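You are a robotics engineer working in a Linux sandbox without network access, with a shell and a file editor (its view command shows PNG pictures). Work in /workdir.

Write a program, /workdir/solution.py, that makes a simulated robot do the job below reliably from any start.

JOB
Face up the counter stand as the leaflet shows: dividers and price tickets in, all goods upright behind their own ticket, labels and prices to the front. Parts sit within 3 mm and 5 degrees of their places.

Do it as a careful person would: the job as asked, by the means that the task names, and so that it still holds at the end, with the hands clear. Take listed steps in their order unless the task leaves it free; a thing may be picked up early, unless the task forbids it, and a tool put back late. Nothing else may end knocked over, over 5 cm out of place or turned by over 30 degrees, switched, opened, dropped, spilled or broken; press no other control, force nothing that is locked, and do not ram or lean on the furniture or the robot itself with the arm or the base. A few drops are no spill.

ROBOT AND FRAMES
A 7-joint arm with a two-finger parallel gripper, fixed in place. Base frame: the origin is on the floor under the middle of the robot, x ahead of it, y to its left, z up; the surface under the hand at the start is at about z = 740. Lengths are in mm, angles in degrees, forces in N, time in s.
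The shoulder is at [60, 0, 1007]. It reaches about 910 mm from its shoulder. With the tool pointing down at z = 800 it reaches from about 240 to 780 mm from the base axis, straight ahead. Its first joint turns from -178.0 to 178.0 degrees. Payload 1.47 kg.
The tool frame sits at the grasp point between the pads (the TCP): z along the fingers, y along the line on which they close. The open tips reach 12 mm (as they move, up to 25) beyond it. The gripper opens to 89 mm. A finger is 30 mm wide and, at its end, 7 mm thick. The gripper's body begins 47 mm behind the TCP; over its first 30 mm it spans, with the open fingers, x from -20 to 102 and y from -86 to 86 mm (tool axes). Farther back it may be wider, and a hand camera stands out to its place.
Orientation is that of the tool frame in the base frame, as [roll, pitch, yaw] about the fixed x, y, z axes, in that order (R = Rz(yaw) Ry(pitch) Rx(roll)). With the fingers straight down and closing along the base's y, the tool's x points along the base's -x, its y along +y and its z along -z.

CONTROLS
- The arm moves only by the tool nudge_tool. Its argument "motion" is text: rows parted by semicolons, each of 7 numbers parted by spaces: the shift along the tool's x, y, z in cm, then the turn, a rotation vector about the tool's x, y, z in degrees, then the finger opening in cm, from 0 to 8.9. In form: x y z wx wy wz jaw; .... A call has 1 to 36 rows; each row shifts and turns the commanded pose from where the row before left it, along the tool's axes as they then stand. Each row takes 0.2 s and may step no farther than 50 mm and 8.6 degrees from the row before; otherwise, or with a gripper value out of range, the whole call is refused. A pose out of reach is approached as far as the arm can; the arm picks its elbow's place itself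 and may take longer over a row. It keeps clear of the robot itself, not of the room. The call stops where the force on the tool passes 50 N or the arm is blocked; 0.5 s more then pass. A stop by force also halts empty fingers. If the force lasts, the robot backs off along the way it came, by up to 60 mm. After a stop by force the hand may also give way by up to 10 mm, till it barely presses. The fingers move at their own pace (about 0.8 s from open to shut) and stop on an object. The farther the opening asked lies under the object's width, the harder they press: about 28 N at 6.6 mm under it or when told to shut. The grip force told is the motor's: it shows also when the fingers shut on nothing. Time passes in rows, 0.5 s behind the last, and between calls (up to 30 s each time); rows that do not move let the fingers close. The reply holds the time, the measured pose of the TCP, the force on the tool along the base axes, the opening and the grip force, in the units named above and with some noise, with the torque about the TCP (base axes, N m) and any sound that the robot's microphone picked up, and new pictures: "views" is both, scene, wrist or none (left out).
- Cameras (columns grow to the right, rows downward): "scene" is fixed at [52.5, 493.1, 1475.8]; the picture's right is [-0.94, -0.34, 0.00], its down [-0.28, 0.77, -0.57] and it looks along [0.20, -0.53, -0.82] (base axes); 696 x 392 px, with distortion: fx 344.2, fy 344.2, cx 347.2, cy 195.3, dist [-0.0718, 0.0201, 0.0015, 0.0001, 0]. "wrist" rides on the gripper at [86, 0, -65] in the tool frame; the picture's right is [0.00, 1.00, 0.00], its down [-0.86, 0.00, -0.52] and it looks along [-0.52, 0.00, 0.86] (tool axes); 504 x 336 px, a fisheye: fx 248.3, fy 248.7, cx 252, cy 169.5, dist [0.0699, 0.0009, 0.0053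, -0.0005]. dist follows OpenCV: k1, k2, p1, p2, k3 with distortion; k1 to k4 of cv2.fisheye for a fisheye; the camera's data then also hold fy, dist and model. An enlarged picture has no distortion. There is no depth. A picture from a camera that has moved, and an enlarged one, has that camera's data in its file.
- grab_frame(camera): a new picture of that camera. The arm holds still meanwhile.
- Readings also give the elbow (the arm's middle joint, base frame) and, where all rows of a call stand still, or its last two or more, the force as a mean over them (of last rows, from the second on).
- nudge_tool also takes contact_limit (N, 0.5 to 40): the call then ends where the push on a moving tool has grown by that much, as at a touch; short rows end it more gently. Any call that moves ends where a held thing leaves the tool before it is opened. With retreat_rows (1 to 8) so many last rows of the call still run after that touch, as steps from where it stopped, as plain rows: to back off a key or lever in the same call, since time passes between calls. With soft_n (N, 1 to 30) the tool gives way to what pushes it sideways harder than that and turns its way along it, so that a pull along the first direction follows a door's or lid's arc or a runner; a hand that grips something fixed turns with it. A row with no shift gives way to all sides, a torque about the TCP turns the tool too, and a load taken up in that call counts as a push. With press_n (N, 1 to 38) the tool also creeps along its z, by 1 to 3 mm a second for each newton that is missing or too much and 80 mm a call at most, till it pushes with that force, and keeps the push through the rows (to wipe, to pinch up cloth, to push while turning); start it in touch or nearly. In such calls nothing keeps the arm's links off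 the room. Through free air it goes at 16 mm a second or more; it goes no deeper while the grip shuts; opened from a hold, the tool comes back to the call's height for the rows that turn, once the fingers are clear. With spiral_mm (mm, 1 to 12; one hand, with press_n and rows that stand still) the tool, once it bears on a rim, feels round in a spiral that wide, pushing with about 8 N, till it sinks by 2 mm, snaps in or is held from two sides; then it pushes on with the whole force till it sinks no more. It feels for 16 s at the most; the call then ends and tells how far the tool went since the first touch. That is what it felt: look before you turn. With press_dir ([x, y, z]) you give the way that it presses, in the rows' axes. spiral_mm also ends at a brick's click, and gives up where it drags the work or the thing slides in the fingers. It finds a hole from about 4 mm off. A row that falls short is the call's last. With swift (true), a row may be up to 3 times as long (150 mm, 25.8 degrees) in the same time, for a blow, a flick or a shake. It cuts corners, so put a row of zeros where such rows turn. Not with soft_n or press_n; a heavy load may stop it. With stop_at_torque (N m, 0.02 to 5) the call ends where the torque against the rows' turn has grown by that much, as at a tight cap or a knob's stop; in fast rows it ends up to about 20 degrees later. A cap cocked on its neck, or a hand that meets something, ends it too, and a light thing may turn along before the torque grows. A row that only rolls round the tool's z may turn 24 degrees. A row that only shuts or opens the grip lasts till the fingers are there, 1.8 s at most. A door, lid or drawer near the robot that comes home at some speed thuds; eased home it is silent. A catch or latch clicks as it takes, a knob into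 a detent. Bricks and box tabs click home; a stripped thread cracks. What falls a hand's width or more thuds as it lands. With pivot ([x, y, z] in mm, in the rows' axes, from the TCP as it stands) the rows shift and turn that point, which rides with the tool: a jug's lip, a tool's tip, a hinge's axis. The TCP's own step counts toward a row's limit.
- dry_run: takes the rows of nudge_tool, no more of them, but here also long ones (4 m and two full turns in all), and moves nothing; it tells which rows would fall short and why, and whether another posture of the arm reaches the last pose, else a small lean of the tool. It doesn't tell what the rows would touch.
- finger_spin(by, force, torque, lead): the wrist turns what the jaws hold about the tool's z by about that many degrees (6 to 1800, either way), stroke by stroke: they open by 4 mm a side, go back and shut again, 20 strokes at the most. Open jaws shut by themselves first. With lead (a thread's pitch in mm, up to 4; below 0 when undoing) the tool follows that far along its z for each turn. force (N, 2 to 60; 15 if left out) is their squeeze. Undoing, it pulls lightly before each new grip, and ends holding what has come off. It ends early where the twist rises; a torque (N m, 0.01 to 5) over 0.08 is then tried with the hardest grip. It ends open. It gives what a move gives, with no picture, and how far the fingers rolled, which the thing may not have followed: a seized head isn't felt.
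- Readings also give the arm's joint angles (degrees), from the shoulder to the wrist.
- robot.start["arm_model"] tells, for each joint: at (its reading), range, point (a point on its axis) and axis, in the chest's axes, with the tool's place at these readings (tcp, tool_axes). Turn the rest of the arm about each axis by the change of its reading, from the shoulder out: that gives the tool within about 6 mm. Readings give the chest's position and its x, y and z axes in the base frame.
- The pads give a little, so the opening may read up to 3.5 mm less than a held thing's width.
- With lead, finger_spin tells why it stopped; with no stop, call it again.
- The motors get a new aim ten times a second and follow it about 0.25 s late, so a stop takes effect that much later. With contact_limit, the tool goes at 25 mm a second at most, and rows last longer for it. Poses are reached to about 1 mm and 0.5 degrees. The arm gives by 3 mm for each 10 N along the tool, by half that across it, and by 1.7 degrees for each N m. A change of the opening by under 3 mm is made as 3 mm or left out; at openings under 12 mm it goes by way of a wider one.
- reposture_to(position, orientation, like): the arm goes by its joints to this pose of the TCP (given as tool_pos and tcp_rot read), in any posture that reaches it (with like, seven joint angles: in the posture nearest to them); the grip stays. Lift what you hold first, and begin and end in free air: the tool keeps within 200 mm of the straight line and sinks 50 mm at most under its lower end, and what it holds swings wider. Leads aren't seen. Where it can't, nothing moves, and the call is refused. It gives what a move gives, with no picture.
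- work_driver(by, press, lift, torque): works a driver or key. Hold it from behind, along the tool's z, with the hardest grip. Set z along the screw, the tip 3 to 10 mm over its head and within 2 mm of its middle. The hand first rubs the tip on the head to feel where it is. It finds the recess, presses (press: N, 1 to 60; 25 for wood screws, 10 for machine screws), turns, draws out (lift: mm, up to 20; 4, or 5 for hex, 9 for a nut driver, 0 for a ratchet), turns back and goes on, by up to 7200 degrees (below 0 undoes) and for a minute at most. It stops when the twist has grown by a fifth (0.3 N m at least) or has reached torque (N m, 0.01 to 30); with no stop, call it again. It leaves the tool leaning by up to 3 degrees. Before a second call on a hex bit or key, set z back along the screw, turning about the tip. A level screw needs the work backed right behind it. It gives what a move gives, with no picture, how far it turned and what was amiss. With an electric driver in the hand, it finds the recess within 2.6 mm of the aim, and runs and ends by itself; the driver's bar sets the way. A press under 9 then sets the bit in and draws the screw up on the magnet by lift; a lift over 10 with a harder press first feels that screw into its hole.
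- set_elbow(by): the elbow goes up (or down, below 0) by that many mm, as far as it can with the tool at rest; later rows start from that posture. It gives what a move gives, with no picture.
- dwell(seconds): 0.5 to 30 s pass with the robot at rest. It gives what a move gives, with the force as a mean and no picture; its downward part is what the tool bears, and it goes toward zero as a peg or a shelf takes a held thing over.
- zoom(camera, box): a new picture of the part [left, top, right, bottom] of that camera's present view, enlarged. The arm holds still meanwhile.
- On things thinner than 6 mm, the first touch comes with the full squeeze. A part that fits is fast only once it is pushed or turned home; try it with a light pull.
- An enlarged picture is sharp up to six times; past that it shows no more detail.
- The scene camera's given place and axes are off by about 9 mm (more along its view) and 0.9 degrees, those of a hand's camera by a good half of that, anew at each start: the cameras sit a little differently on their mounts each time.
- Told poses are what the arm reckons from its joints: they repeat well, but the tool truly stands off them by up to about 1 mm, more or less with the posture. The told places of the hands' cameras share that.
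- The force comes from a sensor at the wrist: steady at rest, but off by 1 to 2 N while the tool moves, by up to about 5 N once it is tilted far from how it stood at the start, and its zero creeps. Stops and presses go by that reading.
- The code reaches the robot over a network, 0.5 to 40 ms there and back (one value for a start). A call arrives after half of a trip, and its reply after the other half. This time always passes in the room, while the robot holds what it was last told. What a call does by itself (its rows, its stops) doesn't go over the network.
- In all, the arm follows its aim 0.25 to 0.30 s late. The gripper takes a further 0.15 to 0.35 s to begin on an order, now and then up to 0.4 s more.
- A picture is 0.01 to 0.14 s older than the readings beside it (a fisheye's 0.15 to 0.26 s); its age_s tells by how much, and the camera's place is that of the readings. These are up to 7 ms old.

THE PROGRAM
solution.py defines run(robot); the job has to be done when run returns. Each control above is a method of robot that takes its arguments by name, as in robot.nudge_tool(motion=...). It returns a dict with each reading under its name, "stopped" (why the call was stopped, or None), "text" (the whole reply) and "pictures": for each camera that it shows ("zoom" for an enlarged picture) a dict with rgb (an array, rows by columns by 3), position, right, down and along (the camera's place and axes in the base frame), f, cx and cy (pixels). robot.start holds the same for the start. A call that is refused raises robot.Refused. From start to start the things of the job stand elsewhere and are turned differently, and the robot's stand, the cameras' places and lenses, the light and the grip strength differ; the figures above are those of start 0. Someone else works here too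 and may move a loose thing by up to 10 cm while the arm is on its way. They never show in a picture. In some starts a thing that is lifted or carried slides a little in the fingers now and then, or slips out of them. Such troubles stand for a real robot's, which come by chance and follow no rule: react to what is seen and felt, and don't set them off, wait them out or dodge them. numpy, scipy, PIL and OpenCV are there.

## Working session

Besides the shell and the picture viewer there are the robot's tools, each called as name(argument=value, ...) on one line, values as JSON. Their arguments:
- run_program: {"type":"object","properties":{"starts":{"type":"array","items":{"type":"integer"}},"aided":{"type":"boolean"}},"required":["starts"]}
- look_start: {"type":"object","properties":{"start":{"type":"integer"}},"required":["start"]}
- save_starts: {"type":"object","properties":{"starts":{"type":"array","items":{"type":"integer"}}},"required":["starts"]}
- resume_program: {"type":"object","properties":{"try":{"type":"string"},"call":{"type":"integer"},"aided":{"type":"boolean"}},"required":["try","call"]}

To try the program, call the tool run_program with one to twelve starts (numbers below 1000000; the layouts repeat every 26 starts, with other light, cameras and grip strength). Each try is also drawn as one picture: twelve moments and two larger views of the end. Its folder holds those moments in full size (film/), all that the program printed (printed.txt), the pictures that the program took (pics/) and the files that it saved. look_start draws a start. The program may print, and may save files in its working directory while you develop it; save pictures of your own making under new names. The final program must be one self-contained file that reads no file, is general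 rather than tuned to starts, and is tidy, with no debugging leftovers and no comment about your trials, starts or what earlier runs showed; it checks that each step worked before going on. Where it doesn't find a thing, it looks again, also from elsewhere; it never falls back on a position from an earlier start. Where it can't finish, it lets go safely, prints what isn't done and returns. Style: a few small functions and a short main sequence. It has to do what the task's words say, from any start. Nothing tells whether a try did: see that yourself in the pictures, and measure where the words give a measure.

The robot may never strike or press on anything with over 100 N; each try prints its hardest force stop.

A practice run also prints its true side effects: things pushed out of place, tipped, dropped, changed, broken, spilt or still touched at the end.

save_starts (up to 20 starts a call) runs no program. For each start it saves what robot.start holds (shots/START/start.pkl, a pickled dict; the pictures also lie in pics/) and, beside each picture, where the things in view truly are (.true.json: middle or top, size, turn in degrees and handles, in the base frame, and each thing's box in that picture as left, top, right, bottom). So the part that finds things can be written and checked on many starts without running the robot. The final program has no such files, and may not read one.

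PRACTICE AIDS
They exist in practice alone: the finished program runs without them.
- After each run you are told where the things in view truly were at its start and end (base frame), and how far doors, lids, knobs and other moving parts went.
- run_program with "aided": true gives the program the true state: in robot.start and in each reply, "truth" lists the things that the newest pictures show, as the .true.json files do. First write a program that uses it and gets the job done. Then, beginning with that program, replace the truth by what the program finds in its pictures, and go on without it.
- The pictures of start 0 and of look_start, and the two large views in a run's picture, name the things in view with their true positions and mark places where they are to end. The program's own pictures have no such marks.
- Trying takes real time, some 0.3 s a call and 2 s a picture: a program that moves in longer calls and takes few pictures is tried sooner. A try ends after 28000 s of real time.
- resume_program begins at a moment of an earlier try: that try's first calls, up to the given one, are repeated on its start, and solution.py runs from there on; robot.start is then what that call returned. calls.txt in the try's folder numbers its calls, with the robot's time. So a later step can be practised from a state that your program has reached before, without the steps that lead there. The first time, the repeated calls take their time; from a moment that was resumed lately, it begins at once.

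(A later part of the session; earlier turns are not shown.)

```bash
cd /workdir/dev; cat src/d_kinds.py src/e_find.py
```

```text
# ---------------------------------------------------------------- the things of the job
# Each stands on its origin with z up. Goods and the stand have their front toward -y; plates are thin along x.

TABLE = 740.0
RACK = 21  # The racks hide the plates up to this height.
WHITE = np.log([235.0, 235, 235])


def chroma(colour):
    """A log colour without its brightness."""
    return colour - colour.mean(-1, keepdims=True)


Grip = collections.namedtuple("Grip", "pose width cost")


def grip_at(tip, camera_side, lean, width, cost):
    """The grip that has the finger tips at this point when they are shut on this width."""
    return Grip(hand_pose(tip, camera_side, lean) @ frame(-tip_reach(width) * Z), width, cost)


class Stand:
    name, colour, middle = "stand", np.log([40.0, 115, 75]), 55 * Z
    rests, turns, marks = [frame()], [0], grid((-60, 60), [40], [30])
    solids = [box((-140, 140), (-80, 80), (0, 12)), box((-140, 140), (-80, -77.5), (0, 15.2)),
              box((-140, 140), (-68, -64), (0, 23)), box((-140, 140), (76, 80), (0, 124.5)),
              *[slab((side * 136.3, side * 139.7), [(-64, 0), (-64, 30), (16, 86), (76, 86), (76, 0)])
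                for side in (1, -1)],
              *[box((x - 31.2, x + 31.2), (6.3, 76), (0, 54)) for x in (-102, -34, 34, 102)]]
    faces = np.c_[grid(range(-130, 131, 10), [75.9], (62, 75, 88)), np.tile(-Y, (81, 1))]

    def __init__(self):
        green = WHITE - self.colour
        rows = [edge((0, 75.8, 93.3), (134, 75.8, 93.3), -Z, green),
                edge((0, 75.8, 122.8), (134, 75.8, 122.8), Z, green),
                edge((135.9, 75.8, 95), (135.9, 75.8, 121), X, green),
                edge((0, -67.8, 23.15), (134, -67.8, 23.15), Y + Z, LIGHTER),
                edge((0, -63.8, 23.15), (134, -63.8, 23.15), Z - Y, LIGHTER),
                edge((0, -80.5, 15.7), (138, -80.5, 15.7), Y + Z, ANY),
                edge((0, 80, 125), (138, 80, 125), Z - Y, LIGHTER)]
        for x, side in ((2.4, 1), (65.6, -1), (70.4, 1)):
            rows += [edge((x, 9, 54.65), (x, 72, 54.65), side * X + Z, LIGHTER),
                     edge((x, 6, 16), (x, 6, 50), side * X, LIGHTER)]
        for x in (34, 102):
            rows += [edge((x - 26, 6, 56.6), (x + 26, 6, 56.6), Y + Z, ANY),
                     edge((x - 24, -71.7, 14), (x + 24, -71.7, 14), Y + Z, LIGHTER),
                     edge((x - 24, -76.05, 14), (x + 24, -76.05, 14), Z - Y, LIGHTER)]
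            rows += [edge((x + 26.5 * side, -75.3, 14), (x + 26.5 * side, -72.5, 14), Z + side * X, LIGHTER)
                     for side in (1, -1)]
        for x, side in ((140.05, -1), (136.4, 1)):
            rows += [edge((x, 20, 86.4), (x, 72, 86.4), side * X + Z, LIGHTER),
                     edge((x, -60, 33.7), (x, 12, 83.55), side * X + Z, LIGHTER)]
        self.rows = mirrored(np.concatenate(rows))

    def edges(self, eye, printed):
        return self.rows

    def pattern(self, rest):
        """Points in the thing, points just beside them outside of it, and which of the first are coloured."""
        header = grid(np.linspace(-128, 128, 9), [75.8], (100, 116))
        ends = grid((-128, 128), [75.8], (100, 108, 116))
        return (np.r_[header, ends], np.r_[header + (header - (0, 75.8, 108)) * (0, 0, 2.5), ends * (1.15, 1, 1)],
                np.ones(24, bool))


class Part:
    """What dividers, tickets and goods share."""

    def pattern(self, rest):
        """Points in the thing, points just beside them outside of it, and which of the first are coloured."""
        up = rest[2, :3]
        solids = self.outlined[:1] if up[2] > 0.9 else self.outlined
        rims = [outline(solid, 3000 * up + self.middle + (9, 7, 5), ANY, False) for solid in solids]
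        rims = [rows[(rows[:, 6:9] @ up > -0.1) & (np.abs(rows[:, 3:6] @ up) < 0.8)] for rows in rims]
        rims = [rows[::len(rows) // 16 + 1] for rows in rims]
        rows = np.concatenate(rims)
        outward = unit(rows[:, 6:9] - np.outer(rows[:, 6:9] @ up, up))
        inner = rows[:, :3] - min(5, self.width / 2) * outward - up
        return inner, rows[:, :3] + self.margin * outward, np.arange(len(rows)) < len(rims[0])


class Plate(Part):
    """A divider, or a ticket with a white price field on its +x face."""
    rests, margin, legible, marks = [frame(5 * Z)], 13, 0.4, grid([0], (-20, 20), [28])

    def __init__(self, name, colour, width, corners, tips, way_in, price=None):
        self.name, self.colour, self.width, self.price = name, np.log(colour), width, price
        self.solids = self.outlined = [slab((-width / 2, width / 2), corners)]
        self.middle = self.solids[0].hull.points.mean(0)
        self.way_in = way_in
        self.turns = (0, 180) if price else (0,)
        face = grid([width / 2], range(-24, 25, 2), np.arange(17, 37, 1.5))
        self.faces = np.concatenate([np.c_[face, np.tile(X, (len(face), 1))] * (s, s, 1, s, s, 1) for s in (1, -1)])
        self.grips = [grip_at((0, y, z + abs(lean) / 4), side, lean, width, abs(lean) / 10)
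                      for side, (y, z) in zip((90, -90), tips) for lean in range(-30, 31, 10)]

    def paint(self, points):
        half, low, high = self.price
        field = (points[:, 0] > 0) & (np.abs(points[:, 1]) < half) & (points[:, 2] > low) & (points[:, 2] < high)
        return np.where(field[:, None], 0.7 * WHITE + 0.3 * self.colour, self.colour)

    def edges(self, eye, printed):
        rows = [outline(self.solids[0], eye, -chroma(self.colour))]
        if printed and unit(eye - self.middle)[0] > 0.2:
            half, low, high = self.price
            corners = np.array([(self.width / 2, y, z) for y, z in ((-half, low), (-half, high), (half, high), (half, low))])
            rows += [edge(a, b, np.cross(b - a, X), self.colour - WHITE) for a, b in zip(corners, np.roll(corners, 1, 0))]
        return np.concatenate(rows)


class Good(Part):
    """A jar or a bottle: a coloured cap, a coloured label with a white field in front and a white label behind."""
    turns, margin, legible = range(0, 360, 3), 6, 0.25
    way_in = [frame(18 * Z), frame(-2.5 * Z)]

    def __init__(self, name, colour, filling, body, cap, labels, name_span):
        """Labels are given as bottom, top and half of the angle that they span."""
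        self.name, self.colour, self.filling = name, np.log(colour), np.log(filling)
        self.labels, self.name_span = labels, name_span
        self.radius, (cap_radius, height) = body[0][0], cap[-1]
        self.width, self.middle, self.marks = 2 * self.radius, height / 2 * Z, np.outer((0.4, 0.9), height * Z)
        self.solids, self.outlined = ([lathe(cap, step), lathe(body, step)] for step in (20, 5))
        self.rests = [frame(3 * Z), frame((self.radius + 3) * Z) @ turn(Y, 90)]
        angle, z = grid(range(0, 360, 3), np.arange(labels[0][0] - 6.5, labels[0][1] + 4, 1.5)).T
        self.faces = np.c_[(self.radius + 0.3) * toward(angle) + np.outer(z, Z), toward(angle)]
        self.grips = [grip_at((height - depth) * Z, side, lean, 2 * cap_radius, abs(lean) / 10 + 6 - depth / 5)
                      for depth in (29, 22, 15) for side in range(0, 360, 15) for lean in (-32, -22, -11, 0, 11, 22, 32)]
        self.grips += [grip_at(0.42 * height * Z - 5 * toward(side), side, lean, self.width, 5)
                       for side in range(0, 360, 10) for lean in (40, 50)]

    def paint(self, points):
        angle, z = wrap(heading(points.T) + 90), points[:, 2]
        label, field, back = self.labels
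        low, high = field[:2]
        writing = [(label, 0), (field, 1), ((low + 3.8, high - 3.7, 43), 0.65), ((high + 4.1, high + 9.4, 33), 0.4),
                   ((low - 8.5, low - 2.2, self.name_span), 0.45), ((low - 15.6, low - 11.4, 18), 0.25)]
        patches = [(0, patch, white * WHITE + (1 - white) * self.colour) for patch, white in writing]
        patches += [(180, back, WHITE), (180, (back[0] + 3, back[0] + 16, 28), WHITE - 0.6),
                    (180, (back[1] - 9, back[1] - 4, 28), WHITE - 0.4)]
        colours = np.tile(self.filling, (len(points), 1))
        for middle, (bottom, top, half), colour in patches:
            colours[(np.abs(wrap(angle - middle)) < half) & (z > bottom) & (z < top)] = colour
        return colours

    def edges(self, eye, printed):
        body = outline(self.outlined[1], eye, ANY, False)
        rows = [outline(self.outlined[0], eye, -chroma(self.colour), False), body[np.abs(body[:, 5]) > 0.5]]
        changes = (-chroma(self.colour), self.colour - WHITE, DARKER)
        for (low, high, half), middle, change in zip(self.labels, (-90, -90, 90), changes) if printed else ():
            angles = middle + np.arange(8 - half, half - 7, 5)
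            border = [np.c_[self.radius * toward(angles) + z * Z, toward(angles + 90),
                            np.tile(np.r_[side * Z, unit(change)], (len(angles), 1))]
                      for z, side in ((low, -1), (high, 1))]
            for side in (1, -1):
                foot = self.radius * toward(middle + side * half)
                border.append(edge(foot + (low + 3) * Z, foot + (high - 3) * Z,
                                   toward(middle + side * (half + 90)), change))
            border = np.concatenate(border)
            rows.append(border[(unit(border[:, :2]) * unit(eye[:2] - border[:, :2])).sum(1) > 0.25])
        return np.concatenate(rows)


def bottle(name, colour, filling):
    return Good(name + " bottle", colour, filling, [(23.1, 0), (23.1, 99), (12, 123)], [(14.9, 130.5), (14.9, 149.2)],
                [(34.3, 90.8, 72.6), (52.4, 76.2, 58.8), (39.2, 80.2, 39.5)], 51)


def jar(name, colour, name_span):
    return Good(name + " jar", colour, (190, 190, 190), [(25.1, 0), (25.1, 81)], [(25.6, 86.5), (25.6, 101.3)],
                [(20.3, 75.9, 72), (38.4, 62.1, 58.3), (26, 66, 40)], name_span)


def ticket(name, colour):
    return Plate(name + " ticket", colour, 3, grid((-26, 26), (0, 38)), [(0, 20.5)] * 2,
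                 [frame(18 * Z), frame(-0.5 * Z)], price=(15.7, 11.3, 26))


TEAL, ORANGE, BLUE, RED = (45, 115, 130), (215, 145, 50), (70, 110, 210), (195, 70, 60)
STAND = Stand()
DIVIDER = Plate("divider", (110, 152, 129), 4, [(-69, 0), (69, 0), (69, 85), (10, 85), (-69, 30)], [(14, 50), (24, 56)],
                [frame((0, 69 + y, z)) @ turn(X, 3) @ frame(-69 * Y) for y, z in ((-3, 58), (1.5, 8))])
TICKETS = [ticket("soy sauce", TEAL), ticket("vinegar", ORANGE), ticket("sugar", BLUE), ticket("salt", RED)]
GOODS = [bottle("soy sauce", TEAL, (55, 55, 55)), bottle("vinegar", ORANGE, (115, 85, 55)),
         jar("sugar", BLUE, 42), jar("salt", RED, 30)]

# The leaflet's steps in their order: what goes where on the stand. In a row the low jars go in before the bottles.
Place = dataclasses.make_dataclass("Place", ["name", "kind", "pose"], eq=False)
LANES = (-102, -34, 34, 102)
PLACES = ([Place(f"divider {k + 1}", DIVIDER, flat(x, 6, 12, 0)) for k, x in enumerate((-68, 0, 68))]
          + [Place(kind.name, kind, flat(x, -73.9, 6, -90)) for kind, x in zip(TICKETS, LANES)]
          + [Place(f"{row} {GOODS[k].name}", GOODS[k], flat(LANES[k], y, z, 0))
             for row, y, z in (("back", 41, 57), ("front", -29, 12)) for k in (2, 3, 1, 0)])
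# ---------------------------------------------------------------- finding and measuring

FOUND = 0.06  # The least merit of a find.
SEEN = 0.5  # The least share of a thing's edges that a picture has to bear out.


class Thing:
    """A thing of the job and what is known of it."""

    def __init__(self, kind, pose):
        self.kind, self.pose = kind, pose
        self.faced = False
        self.held = False
        self.place = None
        self.taken_from = None
        self.views = []

    @property
    def upright(self):
        return self.pose[2, 2] > 0.8

    @property
    def middle(self):
        return put(self.pose, self.kind.middle)

    @property
    def body(self):
        return self.pose, self.kind.solids

    def corners(self, margin):
        """The corners of a box round the thing."""
        points = np.concatenate([solid.hull.points for solid in self.kind.solids])
        return put(self.pose, grid(*zip(points.min(0) - margin, points.max(0) + margin)))


def in_sight(view, points, thing, pose, others):
    """Which of these points of a thing the picture shows."""
    points = put(pose, points)
    return (view.inside(view.pixels(points), 5) & ~hidden(points, view.eye, [(pose, thing.kind.solids)], -0.3)
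            & ~hidden(points, view.eye, others, 0.5)
            & ~hidden(points, view.eye, [(view.tool, fingers(view.gap))], 0 if thing.held else 4))


def edges_in_sight(thing, others, view, pose):
    edges = thing.kind.edges(put(inverse(pose), view.eye), thing.faced)
    if isinstance(thing.kind, Plate) and thing.upright:
        edges = edges[put(pose, edges[:, :3])[:, 2] > TABLE + RACK]
        alike = [body for body in others if body[1] is thing.kind.solids]
        edges[hidden(3 * put(pose, edges[:, :3]) - 2 * view.eye, view.eye, alike, 0), 9:] = ANY
    return edges[in_sight(view, edges[:, :3], thing, pose, others)]


def faces_in_sight(thing, view, others):
    faces = thing.kind.faces
    ray = unit(put(inverse(thing.pose), view.eye) - faces[:, :3])
    facing = (ray * faces[:, 3:]).sum(1) > np.maximum(0.45 * np.linalg.norm(ray[:, :2], axis=1), 0.15)
    return faces[facing & in_sight(view, faces[:, :3], thing, thing.pose, others), :3]


def read_print(thing, view, others):
    """Turn the thing about its axis so that its labels or its price lie as in the picture, if that is clear."""
    points, turns = faces_in_sight(thing, view, others), np.array(thing.kind.turns)
    if len(turns) < 2 or len(points) < 120:
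        return
    columns = np.unique(points[:, :2].round(1), axis=0, return_inverse=True)[1].ravel()

    def contrasts(colours):
        """Shade and gloss change round a thing, so brightness counts only within each upright line."""
        light = colours.mean(1)
        light -= (np.bincount(columns, light) / np.bincount(columns))[columns]
        values = np.r_[light, 0.85 * chroma(colours - colours.mean(0)).ravel()]
        return values / np.sqrt(values @ values + 0.05 ** 2 * len(light))

    blurred = cv2.GaussianBlur(view.log, (0, 0), 0.7 * view.px_per_mm(thing.middle))
    seen = contrasts(sample(blurred, view.pixels(put(thing.pose, points))))
    scores = np.array([seen @ contrasts(thing.kind.paint(put(turn(Z, -angle), points))) for angle in turns])
    best = turns[scores.argmax()]
    if scores.max() > max(thing.kind.legible, scores[np.abs(wrap(turns - best)) > 75].max() + 0.08):
        thing.pose, thing.faced = thing.pose @ turn(Z, best), True


def fit(thing, views, others, axes, spread):
    """Move the thing, within a spread along and about these axes, to where its edges are. Returns their support.

    Edges close by are taken unless those farther off bear it out clearly better."""
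    start = inverse(axes) @ thing.pose
    near, far = (align(functools.partial(edges_in_sight, thing, others), views,
                       lambda step: [axes @ small(step) @ start] * len(views), spread, reach)
                 for reach in (0, max(1.3 * max(spread[:3]), spread[4])))
    step, support = far if far[1] > near[1] + 0.05 else near
    thing.pose = axes @ small(step) @ start
    return support


def measure_resting(thing, views, others, reach):
    """Measure a thing that rests within `reach` mm of where it is thought to be. Returns the support."""
    axes = flat(*thing.middle, heading(thing.pose[:3, 0 if thing.upright else 2]))
    if thing.place and isinstance(thing.kind, Plate):
        return fit(thing, views, others, axes, (1, 1, reach, reach / 2, 1.5, 0.7))
    rolls = 0.01 if thing.upright or not thing.faced else 6
    turns = 0.01 if isinstance(thing.kind, Good) and thing.upright and not thing.faced else min(reach + 2, 8)
    height = 0.3 if thing.place or isinstance(thing.kind, Plate) else reach / 3
    return fit(thing, views, others, axes, (reach, reach, height, rolls, 0.01, turns))


def colour_map(view, kind, white, bodies):
    """For each pixel its colour and how much it stands out as the kind's; NaN on the bodies and the fingers."""
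    wanted, shown = chroma(kind.colour), chroma(view.log - white)
    along = shown @ unit(wanted)
    aside = np.linalg.norm(shown - along[..., None] * unit(wanted), axis=2) / (0.3 * np.abs(along) + 0.03)
    like = np.clip(2.5 * along / np.linalg.norm(wanted) - 0.5, 0, 1) / (1 + aside ** 4) * view.standing_out
    if isinstance(kind, Plate):
        like = ndimage.maximum_filter(like, 2 * round(view.f[0] / 250) + 1)
    mask = np.pad(np.zeros(view.size[::-1] - 2, np.uint8), 1, constant_values=1)
    for pose, solids in [(view.tool, fingers(view.gap))] + bodies:
        for solid in solids:
            pixels = view.pixels(put(pose, solid.skin(20)))
            if view.inside(pixels).any():
                cv2.fillConvexPoly(mask, cv2.convexHull(np.clip(pixels, -4000, 4000).astype(np.int32)), 1)
    return np.where(cv2.dilate(mask, None)[..., None], np.nan, np.dstack([view.log, like])).astype(np.float32)


def known_mean(values, doubt):
    """The mean over the first and last axes of the values that are known, drawn toward zero where few are."""
    return np.nansum(values, (0, -1)) / (np.isfinite(values).sum((0, -1)) + doubt * values.shape[-1])


def likeness(maps, spots, inner, outer, coloured):
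    """How well the pictures show a pattern, coloured within and different without, at each spot."""
    within, differs = np.full((2, len(maps), len(spots), len(inner)), np.nan)
    for k, (view, image) in enumerate(maps):
        near = view.inside(view.pixels(spots + inner.mean(0)), -40)
        inside, outside = (sample(image, view.pixels(spots[near, None] + points)) for points in (inner, outer))
        contrast = np.minimum(np.linalg.norm((inside - outside)[..., :3], axis=2) / 0.4, 1)
        within[k, near] = inside[..., 3]
        differs[k, near] = np.where(coloured, 1 - outside[..., 3] * (1 - 0.7 * contrast), contrast)
    return known_mean(within[..., coloured], 0.4) * known_mean(differs, 0.05) ** 2


def guesses(kind, maps):
    """Poses at which the pictures show the kind's colour in the kind's shape, with a score, the best first."""
    area = grid(np.arange(-300, 950, 4), np.arange(-900, 900, 4), [TABLE])
    area = area[np.hypot(area[:, 0] - 60, area[:, 1]) < 880]
    scores, poses = [], []
    for rest in kind.rests:
        inner, outer, coloured = kind.pattern(rest)
        inner, outer = put(rest, inner), put(rest, outer)
        key = inner[coloured].mean(0)
        shown = known_mean(np.array([sample(image, view.pixels(area + key[2] * Z))[:, 3:] for view, image in maps]), 0.4)
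        order = np.argsort(-shown)[:4000]
        spots = area[order[shown[order] > 0.2]]
        for yaw in [0] if isinstance(kind, Good) and rest[2, 2] > 0.9 else range(0, 360, 4):
            turned = turn(Z, yaw) @ frame(-key * (1, 1, 0))
            scores.append(likeness(maps, spots, put(turned, inner), put(turned, outer), coloured))
            poses.append(np.tile(turned @ rest, (len(spots), 1, 1)))
            poses[-1][:, :3, 3] += spots
    scores, poses = np.concatenate(scores), np.concatenate(poses)
    marks = put_each(poses, kind.marks)
    while len(scores) and scores.max() > 0.08:
        best = scores.argmax()
        yield scores[best], poses[best]
        scores[np.linalg.norm(marks - marks[best], axis=2).max(1) < 20] = 0


def find(kind, views, white, known, reach=8):
    """The things of a kind that the pictures seem to show besides the known things, with a merit, the best first."""
    alike = [thing.body for thing in known if unit(chroma(thing.kind.colour)) @ unit(chroma(kind.colour)) > 0.9]
    bodies = [thing.body for thing in known]
    maps = [(view, colour_map(view, kind, white, alike)) for view in views]
    found = []
    for score, pose in itertools.islice(guesses(kind, maps), 7):
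        thing = Thing(kind, pose)
        merit = score ** 2 * measure_resting(thing, views, bodies, reach) * (1 if thing.upright else 0.65)
        if merit > FOUND and clearance(put(thing.pose, kind.marks)[None], bodies)[0] > 5:
            found.append((merit, thing))
    return best_first(found)


def best_first(found):
    return sorted(found, key=lambda pair: -pair[0])
```

```bash
cd /workdir/dev; cat src/f_move.py src/g_survey.py
```

```text
# ---------------------------------------------------------------- moving among the things

CLUTTER = 150.0  # Things that are no part of the job are taken to be no higher than this above the counter.


def raised(pose, height):
    return frame(height * Z) @ pose


class Counter:
    """What is known of the things on the counter, and safe moves among them."""

    def __init__(self, robot):
        self.arm = Arm(robot)
        self.things = []
        self.stand = Thing(STAND, frame(TABLE * Z))
        self.white = np.zeros(3)
        self.in_hand = None
        self.spots = []

    @property
    def held(self):
        return next((thing for thing in self.things if thing.held), None)

    @property
    def ceiling(self):
        """The height above the counter over which the way is free, also when something has been moved."""
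        return max([CLUTTER] + [thing.corners(0)[:, 2].max() - TABLE for thing in self.things if thing.place])

    def of_kind(self, kind):
        return [thing for thing in self.things if thing.kind is kind]

    def set_stand(self, pose):
        """Take the stand, with all that is in it, to be at this pose."""
        for thing in self.things:
            if thing.place and not thing.held:
                thing.pose = pose @ inverse(self.stand.pose) @ thing.pose
        self.stand.pose = pose

    def bodies(self, *apart_from):
        return [thing.body for thing in self.things if thing not in apart_from and not thing.held]

    def load(self):
        """Points on the hand and on what it holds, in the tool's axes."""
        carried = [put(self.in_hand, solid.skin(10)) for solid in self.held.kind.solids] if self.held else []
        return np.concatenate([hand_points(self.arm.gap)] + carried)

    def room(self, tools, points, floor, *apart_from):
        """For each pose of the tool, the least distance of its points from the things and from a floor."""
        points = put_each(np.asarray(tools), points)
        return np.minimum(clearance(points, self.bodies(*apart_from)), points[..., 2].min(1) - TABLE - floor)

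    def hover(self, tool, least, floor=20):
        """The pose at least so far above this one at which the hand and its load are well clear."""
        poses = [raised(tool, height) for height in np.arange(least, 260, 10)]
        room = self.room(poses, self.load(), floor)
        return poses[np.minimum(room, 15).argmax()]

    def stations(self, joints):
        """Postures above this one, and drawn in toward the robot, that have everything over the clutter."""
        kinematics = self.arm.kinematics
        pose = kinematics.forward(joints[None])[0][0]
        rise = max(0, TABLE + self.ceiling + 25 - put(pose, self.load())[:, 2].min())
        inward = -toward(heading(pose[:3, 3] - kinematics.shoulder))
        shifts = [(rise + up) * Z + back * inward for back in (0, 50, 110) for up in (0, 50, 100)]
        postures, usable = kinematics.solve([frame(shift) @ pose for shift in shifts], joints)
        return sorted(zip(np.linalg.norm(shifts, axis=1)[usable], map(tuple, postures[usable])))

    def leg_room(self, start, end, floor):
        path = np.linspace(start, end, 3 + int(np.abs(np.subtract(end, start)) @ (4, 4, 2, 3, 2, 2, 1) / 10))
        return self.room(self.arm.kinematics.forward(path)[0], self.load()[::2], floor).min()

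    def route(self, goal):
        """Postures that lead up, over everything and down to a posture."""
        start = self.arm.joints
        ends = [[(length, via) for length, via in self.stations(end)
                 if self.leg_room(end, via, 0) > min(6, self.leg_room(end, end, 0) - 2)] for end in (start, goal)]
        pairs = sorted(itertools.product(*ends), key=lambda pair: pair[0][0] + pair[1][0])
        for needed in (14, 5):
            for (_, first), (_, second) in pairs:
                if self.leg_room(first, second, self.ceiling - 14) > needed:
                    return np.array([first, second, goal])
        raise Trouble("no clear way")

    def travel(self, goal):
        """Take the tool to a pose in free air."""
        arm = self.arm
        distance, angle = apart(arm.pose, goal)
        joints, usable = arm.kinematics.solve(goal, arm.joints)
        if (distance < 120 and angle < 25 and usable[0] and strain(joints)[0] < strain(arm.joints[None])[0] + 1
                and self.leg_room(arm.joints, joints[0], 0) > min(6, self.leg_room(arm.joints, arm.joints, 0) - 2)):
            if not arm.glide(goal):
                raise Trouble(f"a move was stopped: {arm.reading['stopped']}")
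            return
        joints, usable = arm.kinematics.solve(goal)
        if not usable[0]:
            raise Trouble("a pose is out of reach")
        route = self.route(joints[0])
        for posture, following in itertools.pairwise(route):
            if min(np.abs(posture - arm.joints).max(), np.abs(posture - following).max()) > 0.5:
                arm.swing(posture)
        arm.swing(route[-1])
        arm.send([])

    def go_and_look(self, target, side, distance, lean=0, subject=None):
        """Take the camera to where it sees a point from about this side, and the subject hidden the least."""
        options = grid(range(-180, 180, 15), (-35, -20, -8, 5, 18, 30), (0, 50))
        poses = np.array([look_pose(target, side + way, tilt, distance + more) for way, tilt, more in options])
        joints, usable = self.arm.kinematics.solve(poses)
        cost = np.abs(options - (0, lean, 0)) @ (1 / 20, 1 / 15, 1 / 30) + strain(joints)
        cost[~usable | (self.room(poses, self.load()[::3], CLUTTER - 10) < 25)] = np.inf
        if not np.isfinite(cost).any():
            raise Trouble("no place to look from")
        best = np.argsort(cost)[:min(25, np.isfinite(cost).sum())]
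        if subject:
            points = put(subject.pose, subject.kind.faces[::17, :3])
            cost[best] += [6 * hidden(points, put(pose, CAMERA[:3, 3]), self.bodies(subject), 2).mean()
                           for pose in poses[best]]
        self.travel(poses[best[cost[best].argmin()]])
# ---------------------------------------------------------------- the first look round

def white_of(views):
    """The colour that white has in these pictures."""
    pixels = np.concatenate([view.log.reshape(-1, 3) for view in views])
    least = pixels.min(1)
    return chroma(np.median(pixels[least >= np.percentile(least, 98)], 0))


def sweep(counter, bearings):
    """Pictures of the counter from high up, at these bearings from the robot."""
    views = []
    for bearing in bearings:
        spot = counter.arm.kinematics.shoulder * (1, 1, 0) + 340 * toward(bearing) + (TABLE + 330) * Z
        counter.travel(hand_pose(spot, bearing, -47))
        views.append(counter.arm.snap())
    return views


def look_round(counter, middle, radius, sides, distance=340):
    """Pictures of a patch of the counter from several sides; side 0 is the one away from the robot."""
    views = []
    for side in sides:
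        counter.go_and_look(middle, heading(middle - counter.arm.kinematics.shoulder) + side, distance, 5)
        views.append(counter.arm.snap(middle + radius * toward(np.arange(0, 360, 30))))
    return views


def calibrate(counter):
    """Learn how the camera sits on the hand by looking at the stand from all round. Returns the pictures."""
    arm, stand = counter.arm, counter.stand
    views, seen = [], []
    for side, lean in ((180, -20), (75, 0), (25, 12), (-25, -20), (-75, 0)):
        counter.go_and_look(stand.middle, heading(-stand.pose[:3, 1]) + side, 290, lean)
        views.append(arm.snap(stand.corners(5)))
        alone = Thing(STAND, stand.pose)
        if fit(alone, views[-1:], [], stand.pose, (12, 12, 6, 1, 1, 3)) < SEEN:
            raise Trouble("the stand is not where it was seen")
        seen.append(alone.pose)

    def poses_for(state):
        return [view.camera @ inverse(view.camera @ small(state[6:])) @ stand.pose @ small(state[:6]) for view in views]

    def misfit(state):
        steps = [step_between(a, b) * (1, 1, 0.5, 2, 2, 2) for a, b in zip(seen, poses_for(state))]
        return np.r_[np.ravel(steps), state * (0, 0, 0.5, 9, 9, 0, 0.05, 0.05, 0.05, 0.3, 0.3, 0.3)]

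    rough = optimize.least_squares(misfit, np.zeros(12), loss="soft_l1").x
    fine, support = align(functools.partial(edges_in_sight, stand, []), views,
                          lambda state: poses_for(rough + state), (5, 5, 1, 0.1, 0.1, 1, 5, 5, 5, 1, 1, 1), 2)
    if support < 0.75:
        raise Trouble("the pictures of the stand do not agree")
    stand.pose = stand.pose @ small((rough + fine)[:6])
    arm.mount = arm.mount @ small((rough + fine)[6:])
    return views


def find_stand(counter, views):
    """Set the stand where the best of these pictures shows it."""
    found = best_first(pair for view in views for pair in find(STAND, [view], counter.white, [], 18))
    if not found:
        raise Trouble("the stand was not found")
    seen = found[0][1].pose
    counter.set_stand(flat(*seen[:2, 3], counter.stand.pose[2, 3], heading(seen[:3, 0])))


def add_things(counter, kinds, views):
    """Add as many things of these kinds as the job takes, as far as the pictures show them."""
    for kind in kinds:
        for _ in range(sum(place.kind is kind for place in PLACES)):
            counter.things += [thing for _, thing in find(kind, views, counter.white, counter.things)[:1]]


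def survey(counter):
    """Find the stand, learn the camera's place, and find all that is to go in."""
    wide = sweep(counter, (-15, 18, 51, 84))
    counter.white = white_of(wide)
    find_stand(counter, wide)
    counter.things = [counter.stand]
    near = calibrate(counter)
    for view in wide + near:
        view.camera = view.told @ counter.arm.mount
    front = put(counter.stand.pose, (0, -70, 30))
    close = look_round(counter, front, 190, (-140, 140, 0))
    add_things(counter, GOODS[::-1] + [DIVIDER], wide + close)
    add_things(counter, TICKETS, near + close)
```

```bash
cd /workdir/dev; cat src/h_hand.py src/i_job.py; cat x9.py mk.sh rec.py spy.py
```

```text
# ---------------------------------------------------------------- close looks

def measure(counter, thing, view, reach):
    """Measure a resting thing in a new picture, along with the last ones if it has not moved. Tells if it is there."""
    others = counter.bodies(thing) + ([counter.held.body] if counter.held else [])
    before = thing.pose
    if measure_resting(thing, [view], others, reach) < SEEN:
        thing.pose = before
        return False
    earlier = [old for old in thing.views if old is not view and apart(before, thing.pose)[0] < 4]
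    thing.views = earlier[-1:] + [view]
    if len(thing.views) > 1:
        measure_resting(thing, thing.views, others, 3)
    return True


def measure_stand(counter, view, reach=8):
    """Measure the stand in a picture."""
    seen = Thing(STAND, counter.stand.pose)
    others = counter.bodies(counter.stand) + ([counter.held.body] if counter.held else [])
    if fit(seen, [view], others, seen.pose, (reach, reach, 0.01, 0.01, 0.01, reach / 3)) < SEEN - 0.1:
        raise Lost(counter.stand)
    counter.set_stand(seen.pose)


def measure_held(counter, view, slides):
    """Measure how the held thing sits in the fingers, where it may have slid down and swung. Tells if it is seen."""
    thing, tool = counter.held, counter.arm.pose
    axes = flat(*put(tool, (tip_reach(view.gap) - 9) * Z), heading(tool[:3, 1]) - 90)
    rolls = 4 if isinstance(thing.kind, Good) else 0.5
    for spread in ((1, 1, 9, 1, 4.5, rolls), (2, 1, 22, 1, 8, rolls), (6, 1, 22, 1, 15, rolls)) if slides else ((2, 1, 0.3, 1, 0.5, rolls),):
        thing.pose = tool @ counter.in_hand
        if fit(thing, [view], counter.bodies(), axes, spread) > SEEN + 0.1:
            counter.in_hand = inverse(tool) @ thing.pose
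            return True
    thing.pose = tool @ counter.in_hand
    return False


def sides_to_look_from(counter, thing):
    if thing.place:
        front = heading(-counter.stand.pose[:3, 1])
        return front + np.array((60, -60, 35, -35) if thing.kind is DIVIDER else (0, 25, -25, 0))
    if isinstance(thing.kind, Plate):
        return heading(thing.pose[:3, 0]) + np.array((20, 170, -40, 140) if thing.kind.price else (50, -130, 130, -50))
    return heading(thing.middle - counter.arm.kinematics.shoulder) + np.array((0, 150, -100, 70))


def inspect(counter, thing):
    """Look closely at a thing till its place and the way that it faces are known."""
    thing.faced, thing.views, misses = False, [], 0
    for side in sides_to_look_from(counter, thing):
        counter.go_and_look(thing.middle, side, 230, 15, thing)
        if thing.place:
            measure_stand(counter, counter.arm.snap(counter.stand.corners(0)))
        view = counter.arm.snap(thing.corners(15))
        if measure(counter, thing, view, 8):
            read_print(thing, view, counter.bodies(thing))
            if len(thing.kind.turns) == 1 or thing.faced and measure(counter, thing, view, 2):
                return
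        elif (misses := misses + 1) == 2:
            break
    raise Lost(thing)


# ---------------------------------------------------------------- choosing a grip

Move = collections.namedtuple("Move", "grip width place goal")
SLACK = 12  # The fingers open so much wider than what they take or leave.


def awkwardness(counter, thing, poses, grips):
    """The cost of coming down on the thing, at each pose with its grip; infinite where that cannot be done."""
    kinematics = counter.arm.kinematics
    tools, widths = poses @ np.array([grip.pose for grip in grips]), np.array([grip.width for grip in grips])
    costs = np.where(tools[:, 2, 2] < -0.55, 0.0, np.inf)
    if np.isfinite(costs).any():
        joints, usable = kinematics.solve(tools[costs == 0])
        above, clear = kinematics.solve(raised(tools[costs == 0], 70), joints)
        costs[costs == 0] = np.where(usable & clear, np.maximum(strain(joints), strain(above)), np.inf)
    known = spatial.ConvexHull(np.concatenate([other.corners(25)[:, :2] for other in counter.things]
                                              + [[kinematics.shoulder[:2]]])).equations
    for width in set(widths[np.isfinite(costs)]):
        some, points = np.isfinite(costs) & (widths == width), hand_points(round(width + SLACK))
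        room = np.min([counter.room(raised(tools[some], up), points, 5, thing) for up in (0, 20, 45)], 0)
        points = put_each(tools[some], points[::5])
        astray = np.minimum((points[..., :2] @ known[:, :2].T + known[:, 2]).max(2), TABLE + CLUTTER - points[..., 2])
        costs[some] += np.where(room > 1.5, np.maximum(8 - room, 0) / 1.5 + np.maximum(astray.max(1), 0) / 6, np.inf)
    return costs


def plan(counter, thing, place):
    """The easiest move of a thing to its place, or else to a free spot from which it can be moved there."""
    grips = thing.kind.grips
    taking = awkwardness(counter, thing, thing.pose, grips) + [grip.cost for grip in grips]
    leaving = awkwardness(counter, thing, counter.stand.pose @ place.pose, grips)
    best = np.argmin(taking + leaving)
    if np.isfinite(taking + leaving)[best] and (thing.upright or not counter.spots):
        return Move(grips[best].pose, grips[best].width, place, None)
    free = [spot for spot in counter.spots if clearance(np.array([[spot + 30 * Z]]), counter.bodies(thing))[0] > 35]
    options = [(k, flat(*spot, yaw)) for k in np.argsort(taking)[:6] if np.isfinite(taking[k])
               for spot in free for yaw in range(0, 360, 20)] if isinstance(thing.kind, Good) else []
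    if options:
        costs = awkwardness(counter, thing, np.array([goal for _, goal in options]), [grips[k] for k, _ in options])
        costs += [taking[k] for k, _ in options]
        for index in np.argsort(costs)[:min(12, np.isfinite(costs).sum())]:
            k, goal = options[index]
            if np.isfinite(awkwardness(counter, thing, goal, grips) + leaving).any():
                return Move(grips[k].pose, grips[k].width, None, goal)
    raise Trouble(f"no grip takes the {thing.kind.name} to its place")


# ---------------------------------------------------------------- taking and leaving

def lower(arm, tool, limit):
    """Go over a pose and down to it, the last bit slowly. Returns how far above it a touch stopped the tool."""
    height = arm.pose[2, 3] - tool[2, 3]
    if height < 8 or arm.glide(raised(tool, height), raised(tool, 6), stride=5, contact_limit=limit):
        arm.glide(tool, stride=1.5, contact_limit=limit)
    return arm.pose[2, 3] - tool[2, 3] if arm.reading["stopped"] else 0.0


def rise(counter):
    """Go straight up till the hand and its load are clear."""
    clear = counter.hover(counter.arm.pose, 0)
    if apart(clear, counter.arm.pose)[0] > 1:
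        counter.arm.glide(clear, stride=12)


def take(counter, thing, move):
    arm = counter.arm
    arm.set_jaw(move.width + SLACK)
    counter.travel(counter.hover(thing.pose @ move.grip, 35))
    if not measure(counter, thing, arm.snap(thing.corners(12)), 5):
        raise Trouble(f"the {thing.kind.name} is not seen under the hand")
    if lower(arm, thing.pose @ move.grip, 5) > 1:
        raise Trouble(f"the fingers met something at the {thing.kind.name}")
    arm.set_jaw(0)
    if isinstance(thing.kind, Good) and thing.upright and not thing.place:
        counter.spots.append(thing.pose[:3, 3])
    off_centre = step_between(arm.pose, thing.pose @ move.grip) * (1, 0, 1, 0, 1, 0)
    counter.in_hand = small(off_centre) @ inverse(move.grip)
    thing.held, thing.views, thing.taken_from = True, [], (thing.pose, thing.place)
    thing.place = None
    check_hold(counter, slides=False)
    at_first = counter.in_hand
    if arm.glide(raised(arm.pose, 25), stride=5):
        rise(counter)
    check_hold(counter)
    if apart(at_first, counter.in_hand)[0] > 10:
        put_back(counter)
        raise Trouble(f"the {thing.kind.name} slid too far in the fingers")


def feel_hold(counter):
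    """Make sure that the fingers do not shut on nothing."""
    arm, thing = counter.arm, counter.held
    if arm.reading["stopped"]:
        arm.set_jaw(0)
    thing.pose = arm.pose @ counter.in_hand
    if arm.reading["finger_gap"] < 1.5:
        thing.held = False
        if apart(thing.pose, thing.taken_from[0])[0] > 80:
            raise Lost(thing)
        thing.pose, thing.place = thing.taken_from
        raise Trouble(f"the {thing.kind.name} slipped out")


def check_hold(counter, extra=(), slides=True):
    """Measure the held thing in a picture that also shows some more points, and return the picture."""
    feel_hold(counter)
    view = counter.arm.snap(np.concatenate([counter.held.corners(10), *extra]))
    measure_held(counter, view, slides)
    return view


def leave(counter, move):
    """Set the held thing down at the move's place or goal, looking before each leg of the way in."""
    arm, thing = counter.arm, counter.held

    def goal():
        return counter.stand.pose @ move.place.pose if move.place else move.goal

    def tool(offset):
        return goal() @ offset @ inverse(counter.in_hand)

    counter.travel(counter.hover(tool(thing.kind.way_in[0]), 0, 120 if move.place else 20))
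    for offset in thing.kind.way_in:
        view = check_hold(counter, [put(goal(), grid((-70, 70), (-70, 70), [0]))])
        if move.place:
            measure_stand(counter, view, 5)
        short = lower(arm, tool(offset), 7)
        if short > (5.5 if offset is thing.kind.way_in[-1] else 0):
            raise Trouble(f"the {thing.kind.name} met something on its way in")
    let_go(counter, goal(), move.place)


def let_go(counter, pose, place):
    thing = counter.held
    counter.arm.set_jaw(counter.arm.gap + SLACK - 2)
    thing.pose, thing.held, thing.place = pose, False, place
    rise(counter)


def put_back(counter):
    """Set the held thing down where it was taken from."""
    check_hold(counter)
    pose, place = counter.held.taken_from
    pose = counter.stand.pose @ place.pose if place else pose
    tool = pose @ inverse(counter.in_hand)
    if np.linalg.norm((tool - counter.arm.pose)[:2, 3]) > 15:
        counter.travel(counter.hover(tool, 30))
    lower(counter.arm, raised(tool, -2.5), 7)
    let_go(counter, pose, place)
# ---------------------------------------------------------------- the job

def search_stand(counter):
    """Find the stand again after it has been moved."""
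    stand = counter.stand
    find_stand(counter, look_round(counter, stand.middle, 230, (180, 130, -130)))
    counter.go_and_look(stand.middle, heading(-stand.pose[:3, 1]), 300)
    measure_stand(counter, counter.arm.snap(stand.corners(20)), 15)


def wider_looks(counter, near):
    """Sets of pictures: from round a point, then from round the stand, then of the whole counter."""
    yield look_round(counter, near * (1, 1, 0) + (TABLE + 30) * Z, 190, (0, 130, -130))
    yield look_round(counter, put(counter.stand.pose, (0, -120, 30)), 230, (60, 180, -60))
    yield sweep(counter, (-30, 0, 30, 60, 95))


def search(counter, kind, near):
    """Find a thing that has been moved, dropped or overlooked. What seems to be one is checked from close by."""
    counter.arm.set_jaw(OPEN)
    wrong = []
    for views in wider_looks(counter, near):
        found = best_first(pair for some in [views] + [[view] for view in views]
                           for pair in find(kind, some, counter.white, counter.things))
        new = (thing for _, thing in found if all(np.linalg.norm(thing.middle - spot) > 15 for spot in wrong))
        for thing in itertools.islice(new, 4):
            wrong.append(thing.middle)
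            with contextlib.suppress(Trouble):
                inspect(counter, thing)
                counter.things.append(thing)
                return
    raise Missing(f"no {kind.name} was found")


def sits(counter, thing, place, leeway=1.0):
    """Whether a thing is in a place. It cannot sit too low, so that is put down to the measuring."""
    middle = frame(thing.kind.middle)
    x, y, z, *turned = step_between(counter.stand.pose @ place.pose @ middle, thing.pose @ middle)
    return np.linalg.norm((x, y, max(z, 0))) < 2.1 * leeway and np.linalg.norm(turned) < 3.5 * leeway


def choose(counter, place):
    """The thing for a place: the one that is there, else the nearest, and an upright one before one that lies."""
    goal = put(counter.stand.pose, place.pose[:3, 3])
    if not any(thing.place in (None, place) for thing in counter.of_kind(place.kind)):
        search(counter, place.kind, goal)
    return min((thing for thing in counter.of_kind(place.kind) if thing.place in (None, place)),
               key=lambda thing: np.linalg.norm(thing.middle - goal) + 500 * (not thing.upright))


def recover(counter, trouble):
    """Get the hand clear, and look for what has gone missing."""
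    lost = getattr(trouble, "thing", None)
    if counter.held:
        feel_hold(counter)
    rise(counter)
    if lost is counter.stand:
        search_stand(counter)
    elif lost in counter.things:
        counter.things.remove(lost)
        search(counter, lost.kind, lost.middle)


def fill(counter, place):
    """Bring a thing of the right kind to a place and see that it sits there. Tells whether it does."""
    trouble, move, setbacks = None, None, 0
    for _ in range(14):
        try:
            recover(counter, trouble)
            trouble = None
            if counter.held and (move is None or setbacks > 3):
                put_back(counter)
            if not counter.held:
                thing = choose(counter, place)
                inspect(counter, thing)
                if sits(counter, thing, place):
                    thing.place = place
                    return True
                move, setbacks = plan(counter, thing, place), 0
                take(counter, thing, move)
            leave(counter, move)
        except Trouble as new:
            print(f"{place.name}: {new}")
            trouble, setbacks = new, setbacks + 1
            if isinstance(new, Missing):
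                break
    return False


def look_over(counter):
    """Look at the whole stand from two sides. Returns the places in which nothing is seen to sit."""
    stand, views = counter.stand, []
    counter.arm.set_jaw(OPEN)
    for side in (20, -20):
        counter.go_and_look(stand.middle, heading(-stand.pose[:3, 1]) + side, 290)
        views.append(counter.arm.snap(np.r_[stand.corners(0), raised(stand.pose, 200)[None, :3, 3]]))
        measure_stand(counter, views[-1])
    placed = [thing for thing in counter.things if thing.place]
    good = [thing.place for thing in placed if measure_resting(thing, views, counter.bodies(thing), 3) > SEEN - 0.1
            and sits(counter, thing, thing.place, 1.25)]
    return [place for place in PLACES if place not in good]


def attempt(step, counter, times):
    """Run a step till it goes through, so many times at the most. Returns what it returns, or else None."""
    for _ in range(times):
        try:
            return step(counter) or ()
        except Trouble as trouble:
            print(trouble)
add_things=_fromtruth
def run(robot):
    robot=Rec(robot); _R[0]=robot; c=Counter(robot)
    try:
        survey(c); robot.log[0]['mount']=c.arm.mount
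        for place in PLACES:
            if not fill(c,place): break
        look_over(c)
    except Exception: print(traceback.format_exc()[-600:])
    robot.save()
cd /workdir; cat dev/src/*.py dev/rec.py dev/spy.py dev/${1:-x9}.py > solution.py; python -m pyflakes solution.py 2>/dev/null | head; python -c "import ast;ast.parse(open('solution.py').read())"; date
import pickle, time, traceback
class Rec:
    """development wrapper: records pictures and truth"""
    def __init__(s,robot):
        s.r=robot; s.start=robot.start; s.Refused=robot.Refused; s.log=[]; s.last=robot.start; s.tag=''; s.n=0; s.truth={}; s.t0=time.time()
        s.note(robot.start)
    def note(s,r):
        if 'finger_gap' in r: s.last=r
        tr=r.get('truth')
        if tr is not None: tr=tr['things'] if isinstance(tr,dict) else tr; s.tr=tr
        for k,p in r.get('pictures',{}).items():
            p=dict(p); p.update(tag=s.tag,truth=tr,gap=s.last['finger_gap'],cam=k,call=s.n,clock=s.last['clock']); s.log.append(p)
    def __getattr__(s,name):
        f=getattr(s.r,name)
        def call(**kw):
            r=f(**kw); s.n+=1; s.note(r)
            if r.get('stopped') and 'changed by as much' not in r['stopped']: say('STOP',name,r['stopped'][:150])
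            for l in r['text'].split('\n'):
                if 'sound' in l.lower() or 'heard' in l.lower(): say('SOUND',l[:150])
            return r
        return call
    def save(s):
        import cv2
        for p in s.log:
            if 'rgb' in p: p['jpg']=cv2.imencode('.png',p.pop('rgb'))[1]
        pickle.dump(s.log,open('log.pkl','wb'))
# development only: logs what the program measures beside the truth
_LOG=open('log.txt','w'); _C=[None]; _R=[None]
np.set_printoptions(precision=1,suppress=True,linewidth=200)
def say(*a): print(f'{_R[0].last["clock"]:6.0f} #{_R[0].n:<4d} p{len(_R[0].log)-1:<4d}',*a,file=_LOG,flush=True)
def _centre(th):
    P=np.concatenate([s.hull.points for s in th.kind.solids]); return put(th.pose,(P.min(0)+P.max(0))/2)
def _vs(th):
    T=[t for t in getattr(_R[0],'tr',[]) if all(x in t['name'] for x in th.kind.name.split())]
    if not T: return ''
    t=min(T,key=lambda t:np.linalg.norm(_centre(th)-t['centre'])); yaw=t['yaw']-90*('ticket' in th.kind.name)
    d=(_centre(th)-t['centre'])@turn(Z,yaw)[:3,:3]
    return f"err {d} yaw {wrap(heading(th.pose[:3,0])-yaw):.1f} tilt {np.degrees(np.arccos(min(1,th.pose[2,2]))):.1f}/{t['tilt']}"
_sup=[]
def _wrap(name,after):
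    f=globals()[name]
    def g(*a,**k):
        if name not in ('fit',): _sup.clear()
        if name in ('measure','measure_stand','measure_held'): _snap(name,a,k)
        try: r=f(*a,**k)
        except Trouble as t:
            if name!='fit': say('!!',name,t,_s())
            raise
        after(r,*a); return r
    globals()[name]=g
_vi=View.__init__
def _init(s,*a): _vi(s,*a); s.n=len(_R[0].log)-1
View.__init__=_init
def _snap(name,a,k):
    c=a[0]; things=c.things+[x for x in a if isinstance(x,Thing) and x not in c.things]; args=[('thing',things.index(x)) if isinstance(x,Thing) else ('view',x.n) if isinstance(x,View) else x for x in a[1:]]
    _R[0].log[-1].setdefault('calls',[]).append(dict(name=name,args=args,kw=k,in_hand=c.in_hand,tool=c.arm.pose,
        things=[(t.kind.name,t.pose.copy(),t.faced,t.held,PLACES.index(t.place) if t.place else None,[v.n for v in t.views]) for t in things]))
def _note(th): _R[0].log[-1].setdefault('fits',[]).append((th.kind.name,th.pose.copy(),th.held,th.faced))
def _s(): return ' '.join(f'{x:.2f}' for x in _sup)
_wrap('fit',lambda r,*a:_sup.append(r))
_wrap('measure',lambda r,c,th,*a:(say('  measure',th.kind.name,r,_s(),'faced'*th.faced,_vs(th)),_note(th)))
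_wrap('measure_stand',lambda r,c,*a:(say('  stand',_s(),_vs(c.stand)),_note(c.stand)))
_mv=[None]
def _held(r,c,*a):
    th=c.held or _mv[1]; say('  held',r,_s(),'gap',_R[0].last['finger_gap'],'slid',step_between(np.eye(4),c.in_hand@_mv[0].grip),_vs(th)); _note(th)
_wrap('measure_held',_held)
def _plan(r,c,th,place): _mv[:]=[r,th]; say('PLAN',place.name,'direct' if r.place else 'stage','lean',round(np.degrees(np.arccos(min(1,-r.grip[2,2])))),'side',round(heading(r.grip[:3,0])),'tipz',round(put(r.grip,tip_reach(r.width)*Z)[2]))
_wrap('plan',_plan)
_wrap('lower',lambda r,arm,tool,*a:say('  lower',round(r,1),'off',(arm.pose[:3,3]-tool[:3,3])@tool[:3,:3],step_between(tool,arm.pose)[3:],'F',arm.force,(arm.reading['stopped'] or '')[:60]))
def _sits(r,c,th,place,*a):
    if th.place: say('SITS',place.name,r,step_between(c.stand.pose@place.pose,th.pose))
_wrap('sits',_sits)
def _fromtruth(counter,kinds,views):
    T=[]
    for p in _R[0].log:
        for t in p['truth'] or []:
            if not any(t['name']==u['name'] and np.linalg.norm(np.subtract(t['centre'],u['centre']))<10 for u in T): T.append(t)
    for kind in kinds:
        for t in T:
            if all(x in t['name'] for x in kind.name.split()):
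                P=np.concatenate([s.hull.points for s in kind.solids]); R=turn(Z,t['yaw']-90*('ticket' in kind.name)) if isinstance(kind,Plate) else np.eye(4)
                if t['tilt']>45: R=turn(Z,t['yaw'])@turn(X,90)
                counter.things.append(Thing(kind,frame(np.add(t['centre'],(2,-2,0)))@R@frame(-(P.min(0)+P.max(0))/2)))

for _n in ('take','leave','inspect'): _wrap(_n,lambda *a:None)
_wrap('search',lambda r,c,kind,*a:say('SEARCHED',kind.name,[(t.middle.round(),t.upright) for t in c.of_kind(kind)]))
for _n in ('put_back','search_stand','look_over'): _wrap(_n,lambda r,*a,n=_n:say(n.upper(),r and [p.name for p in r]))
```

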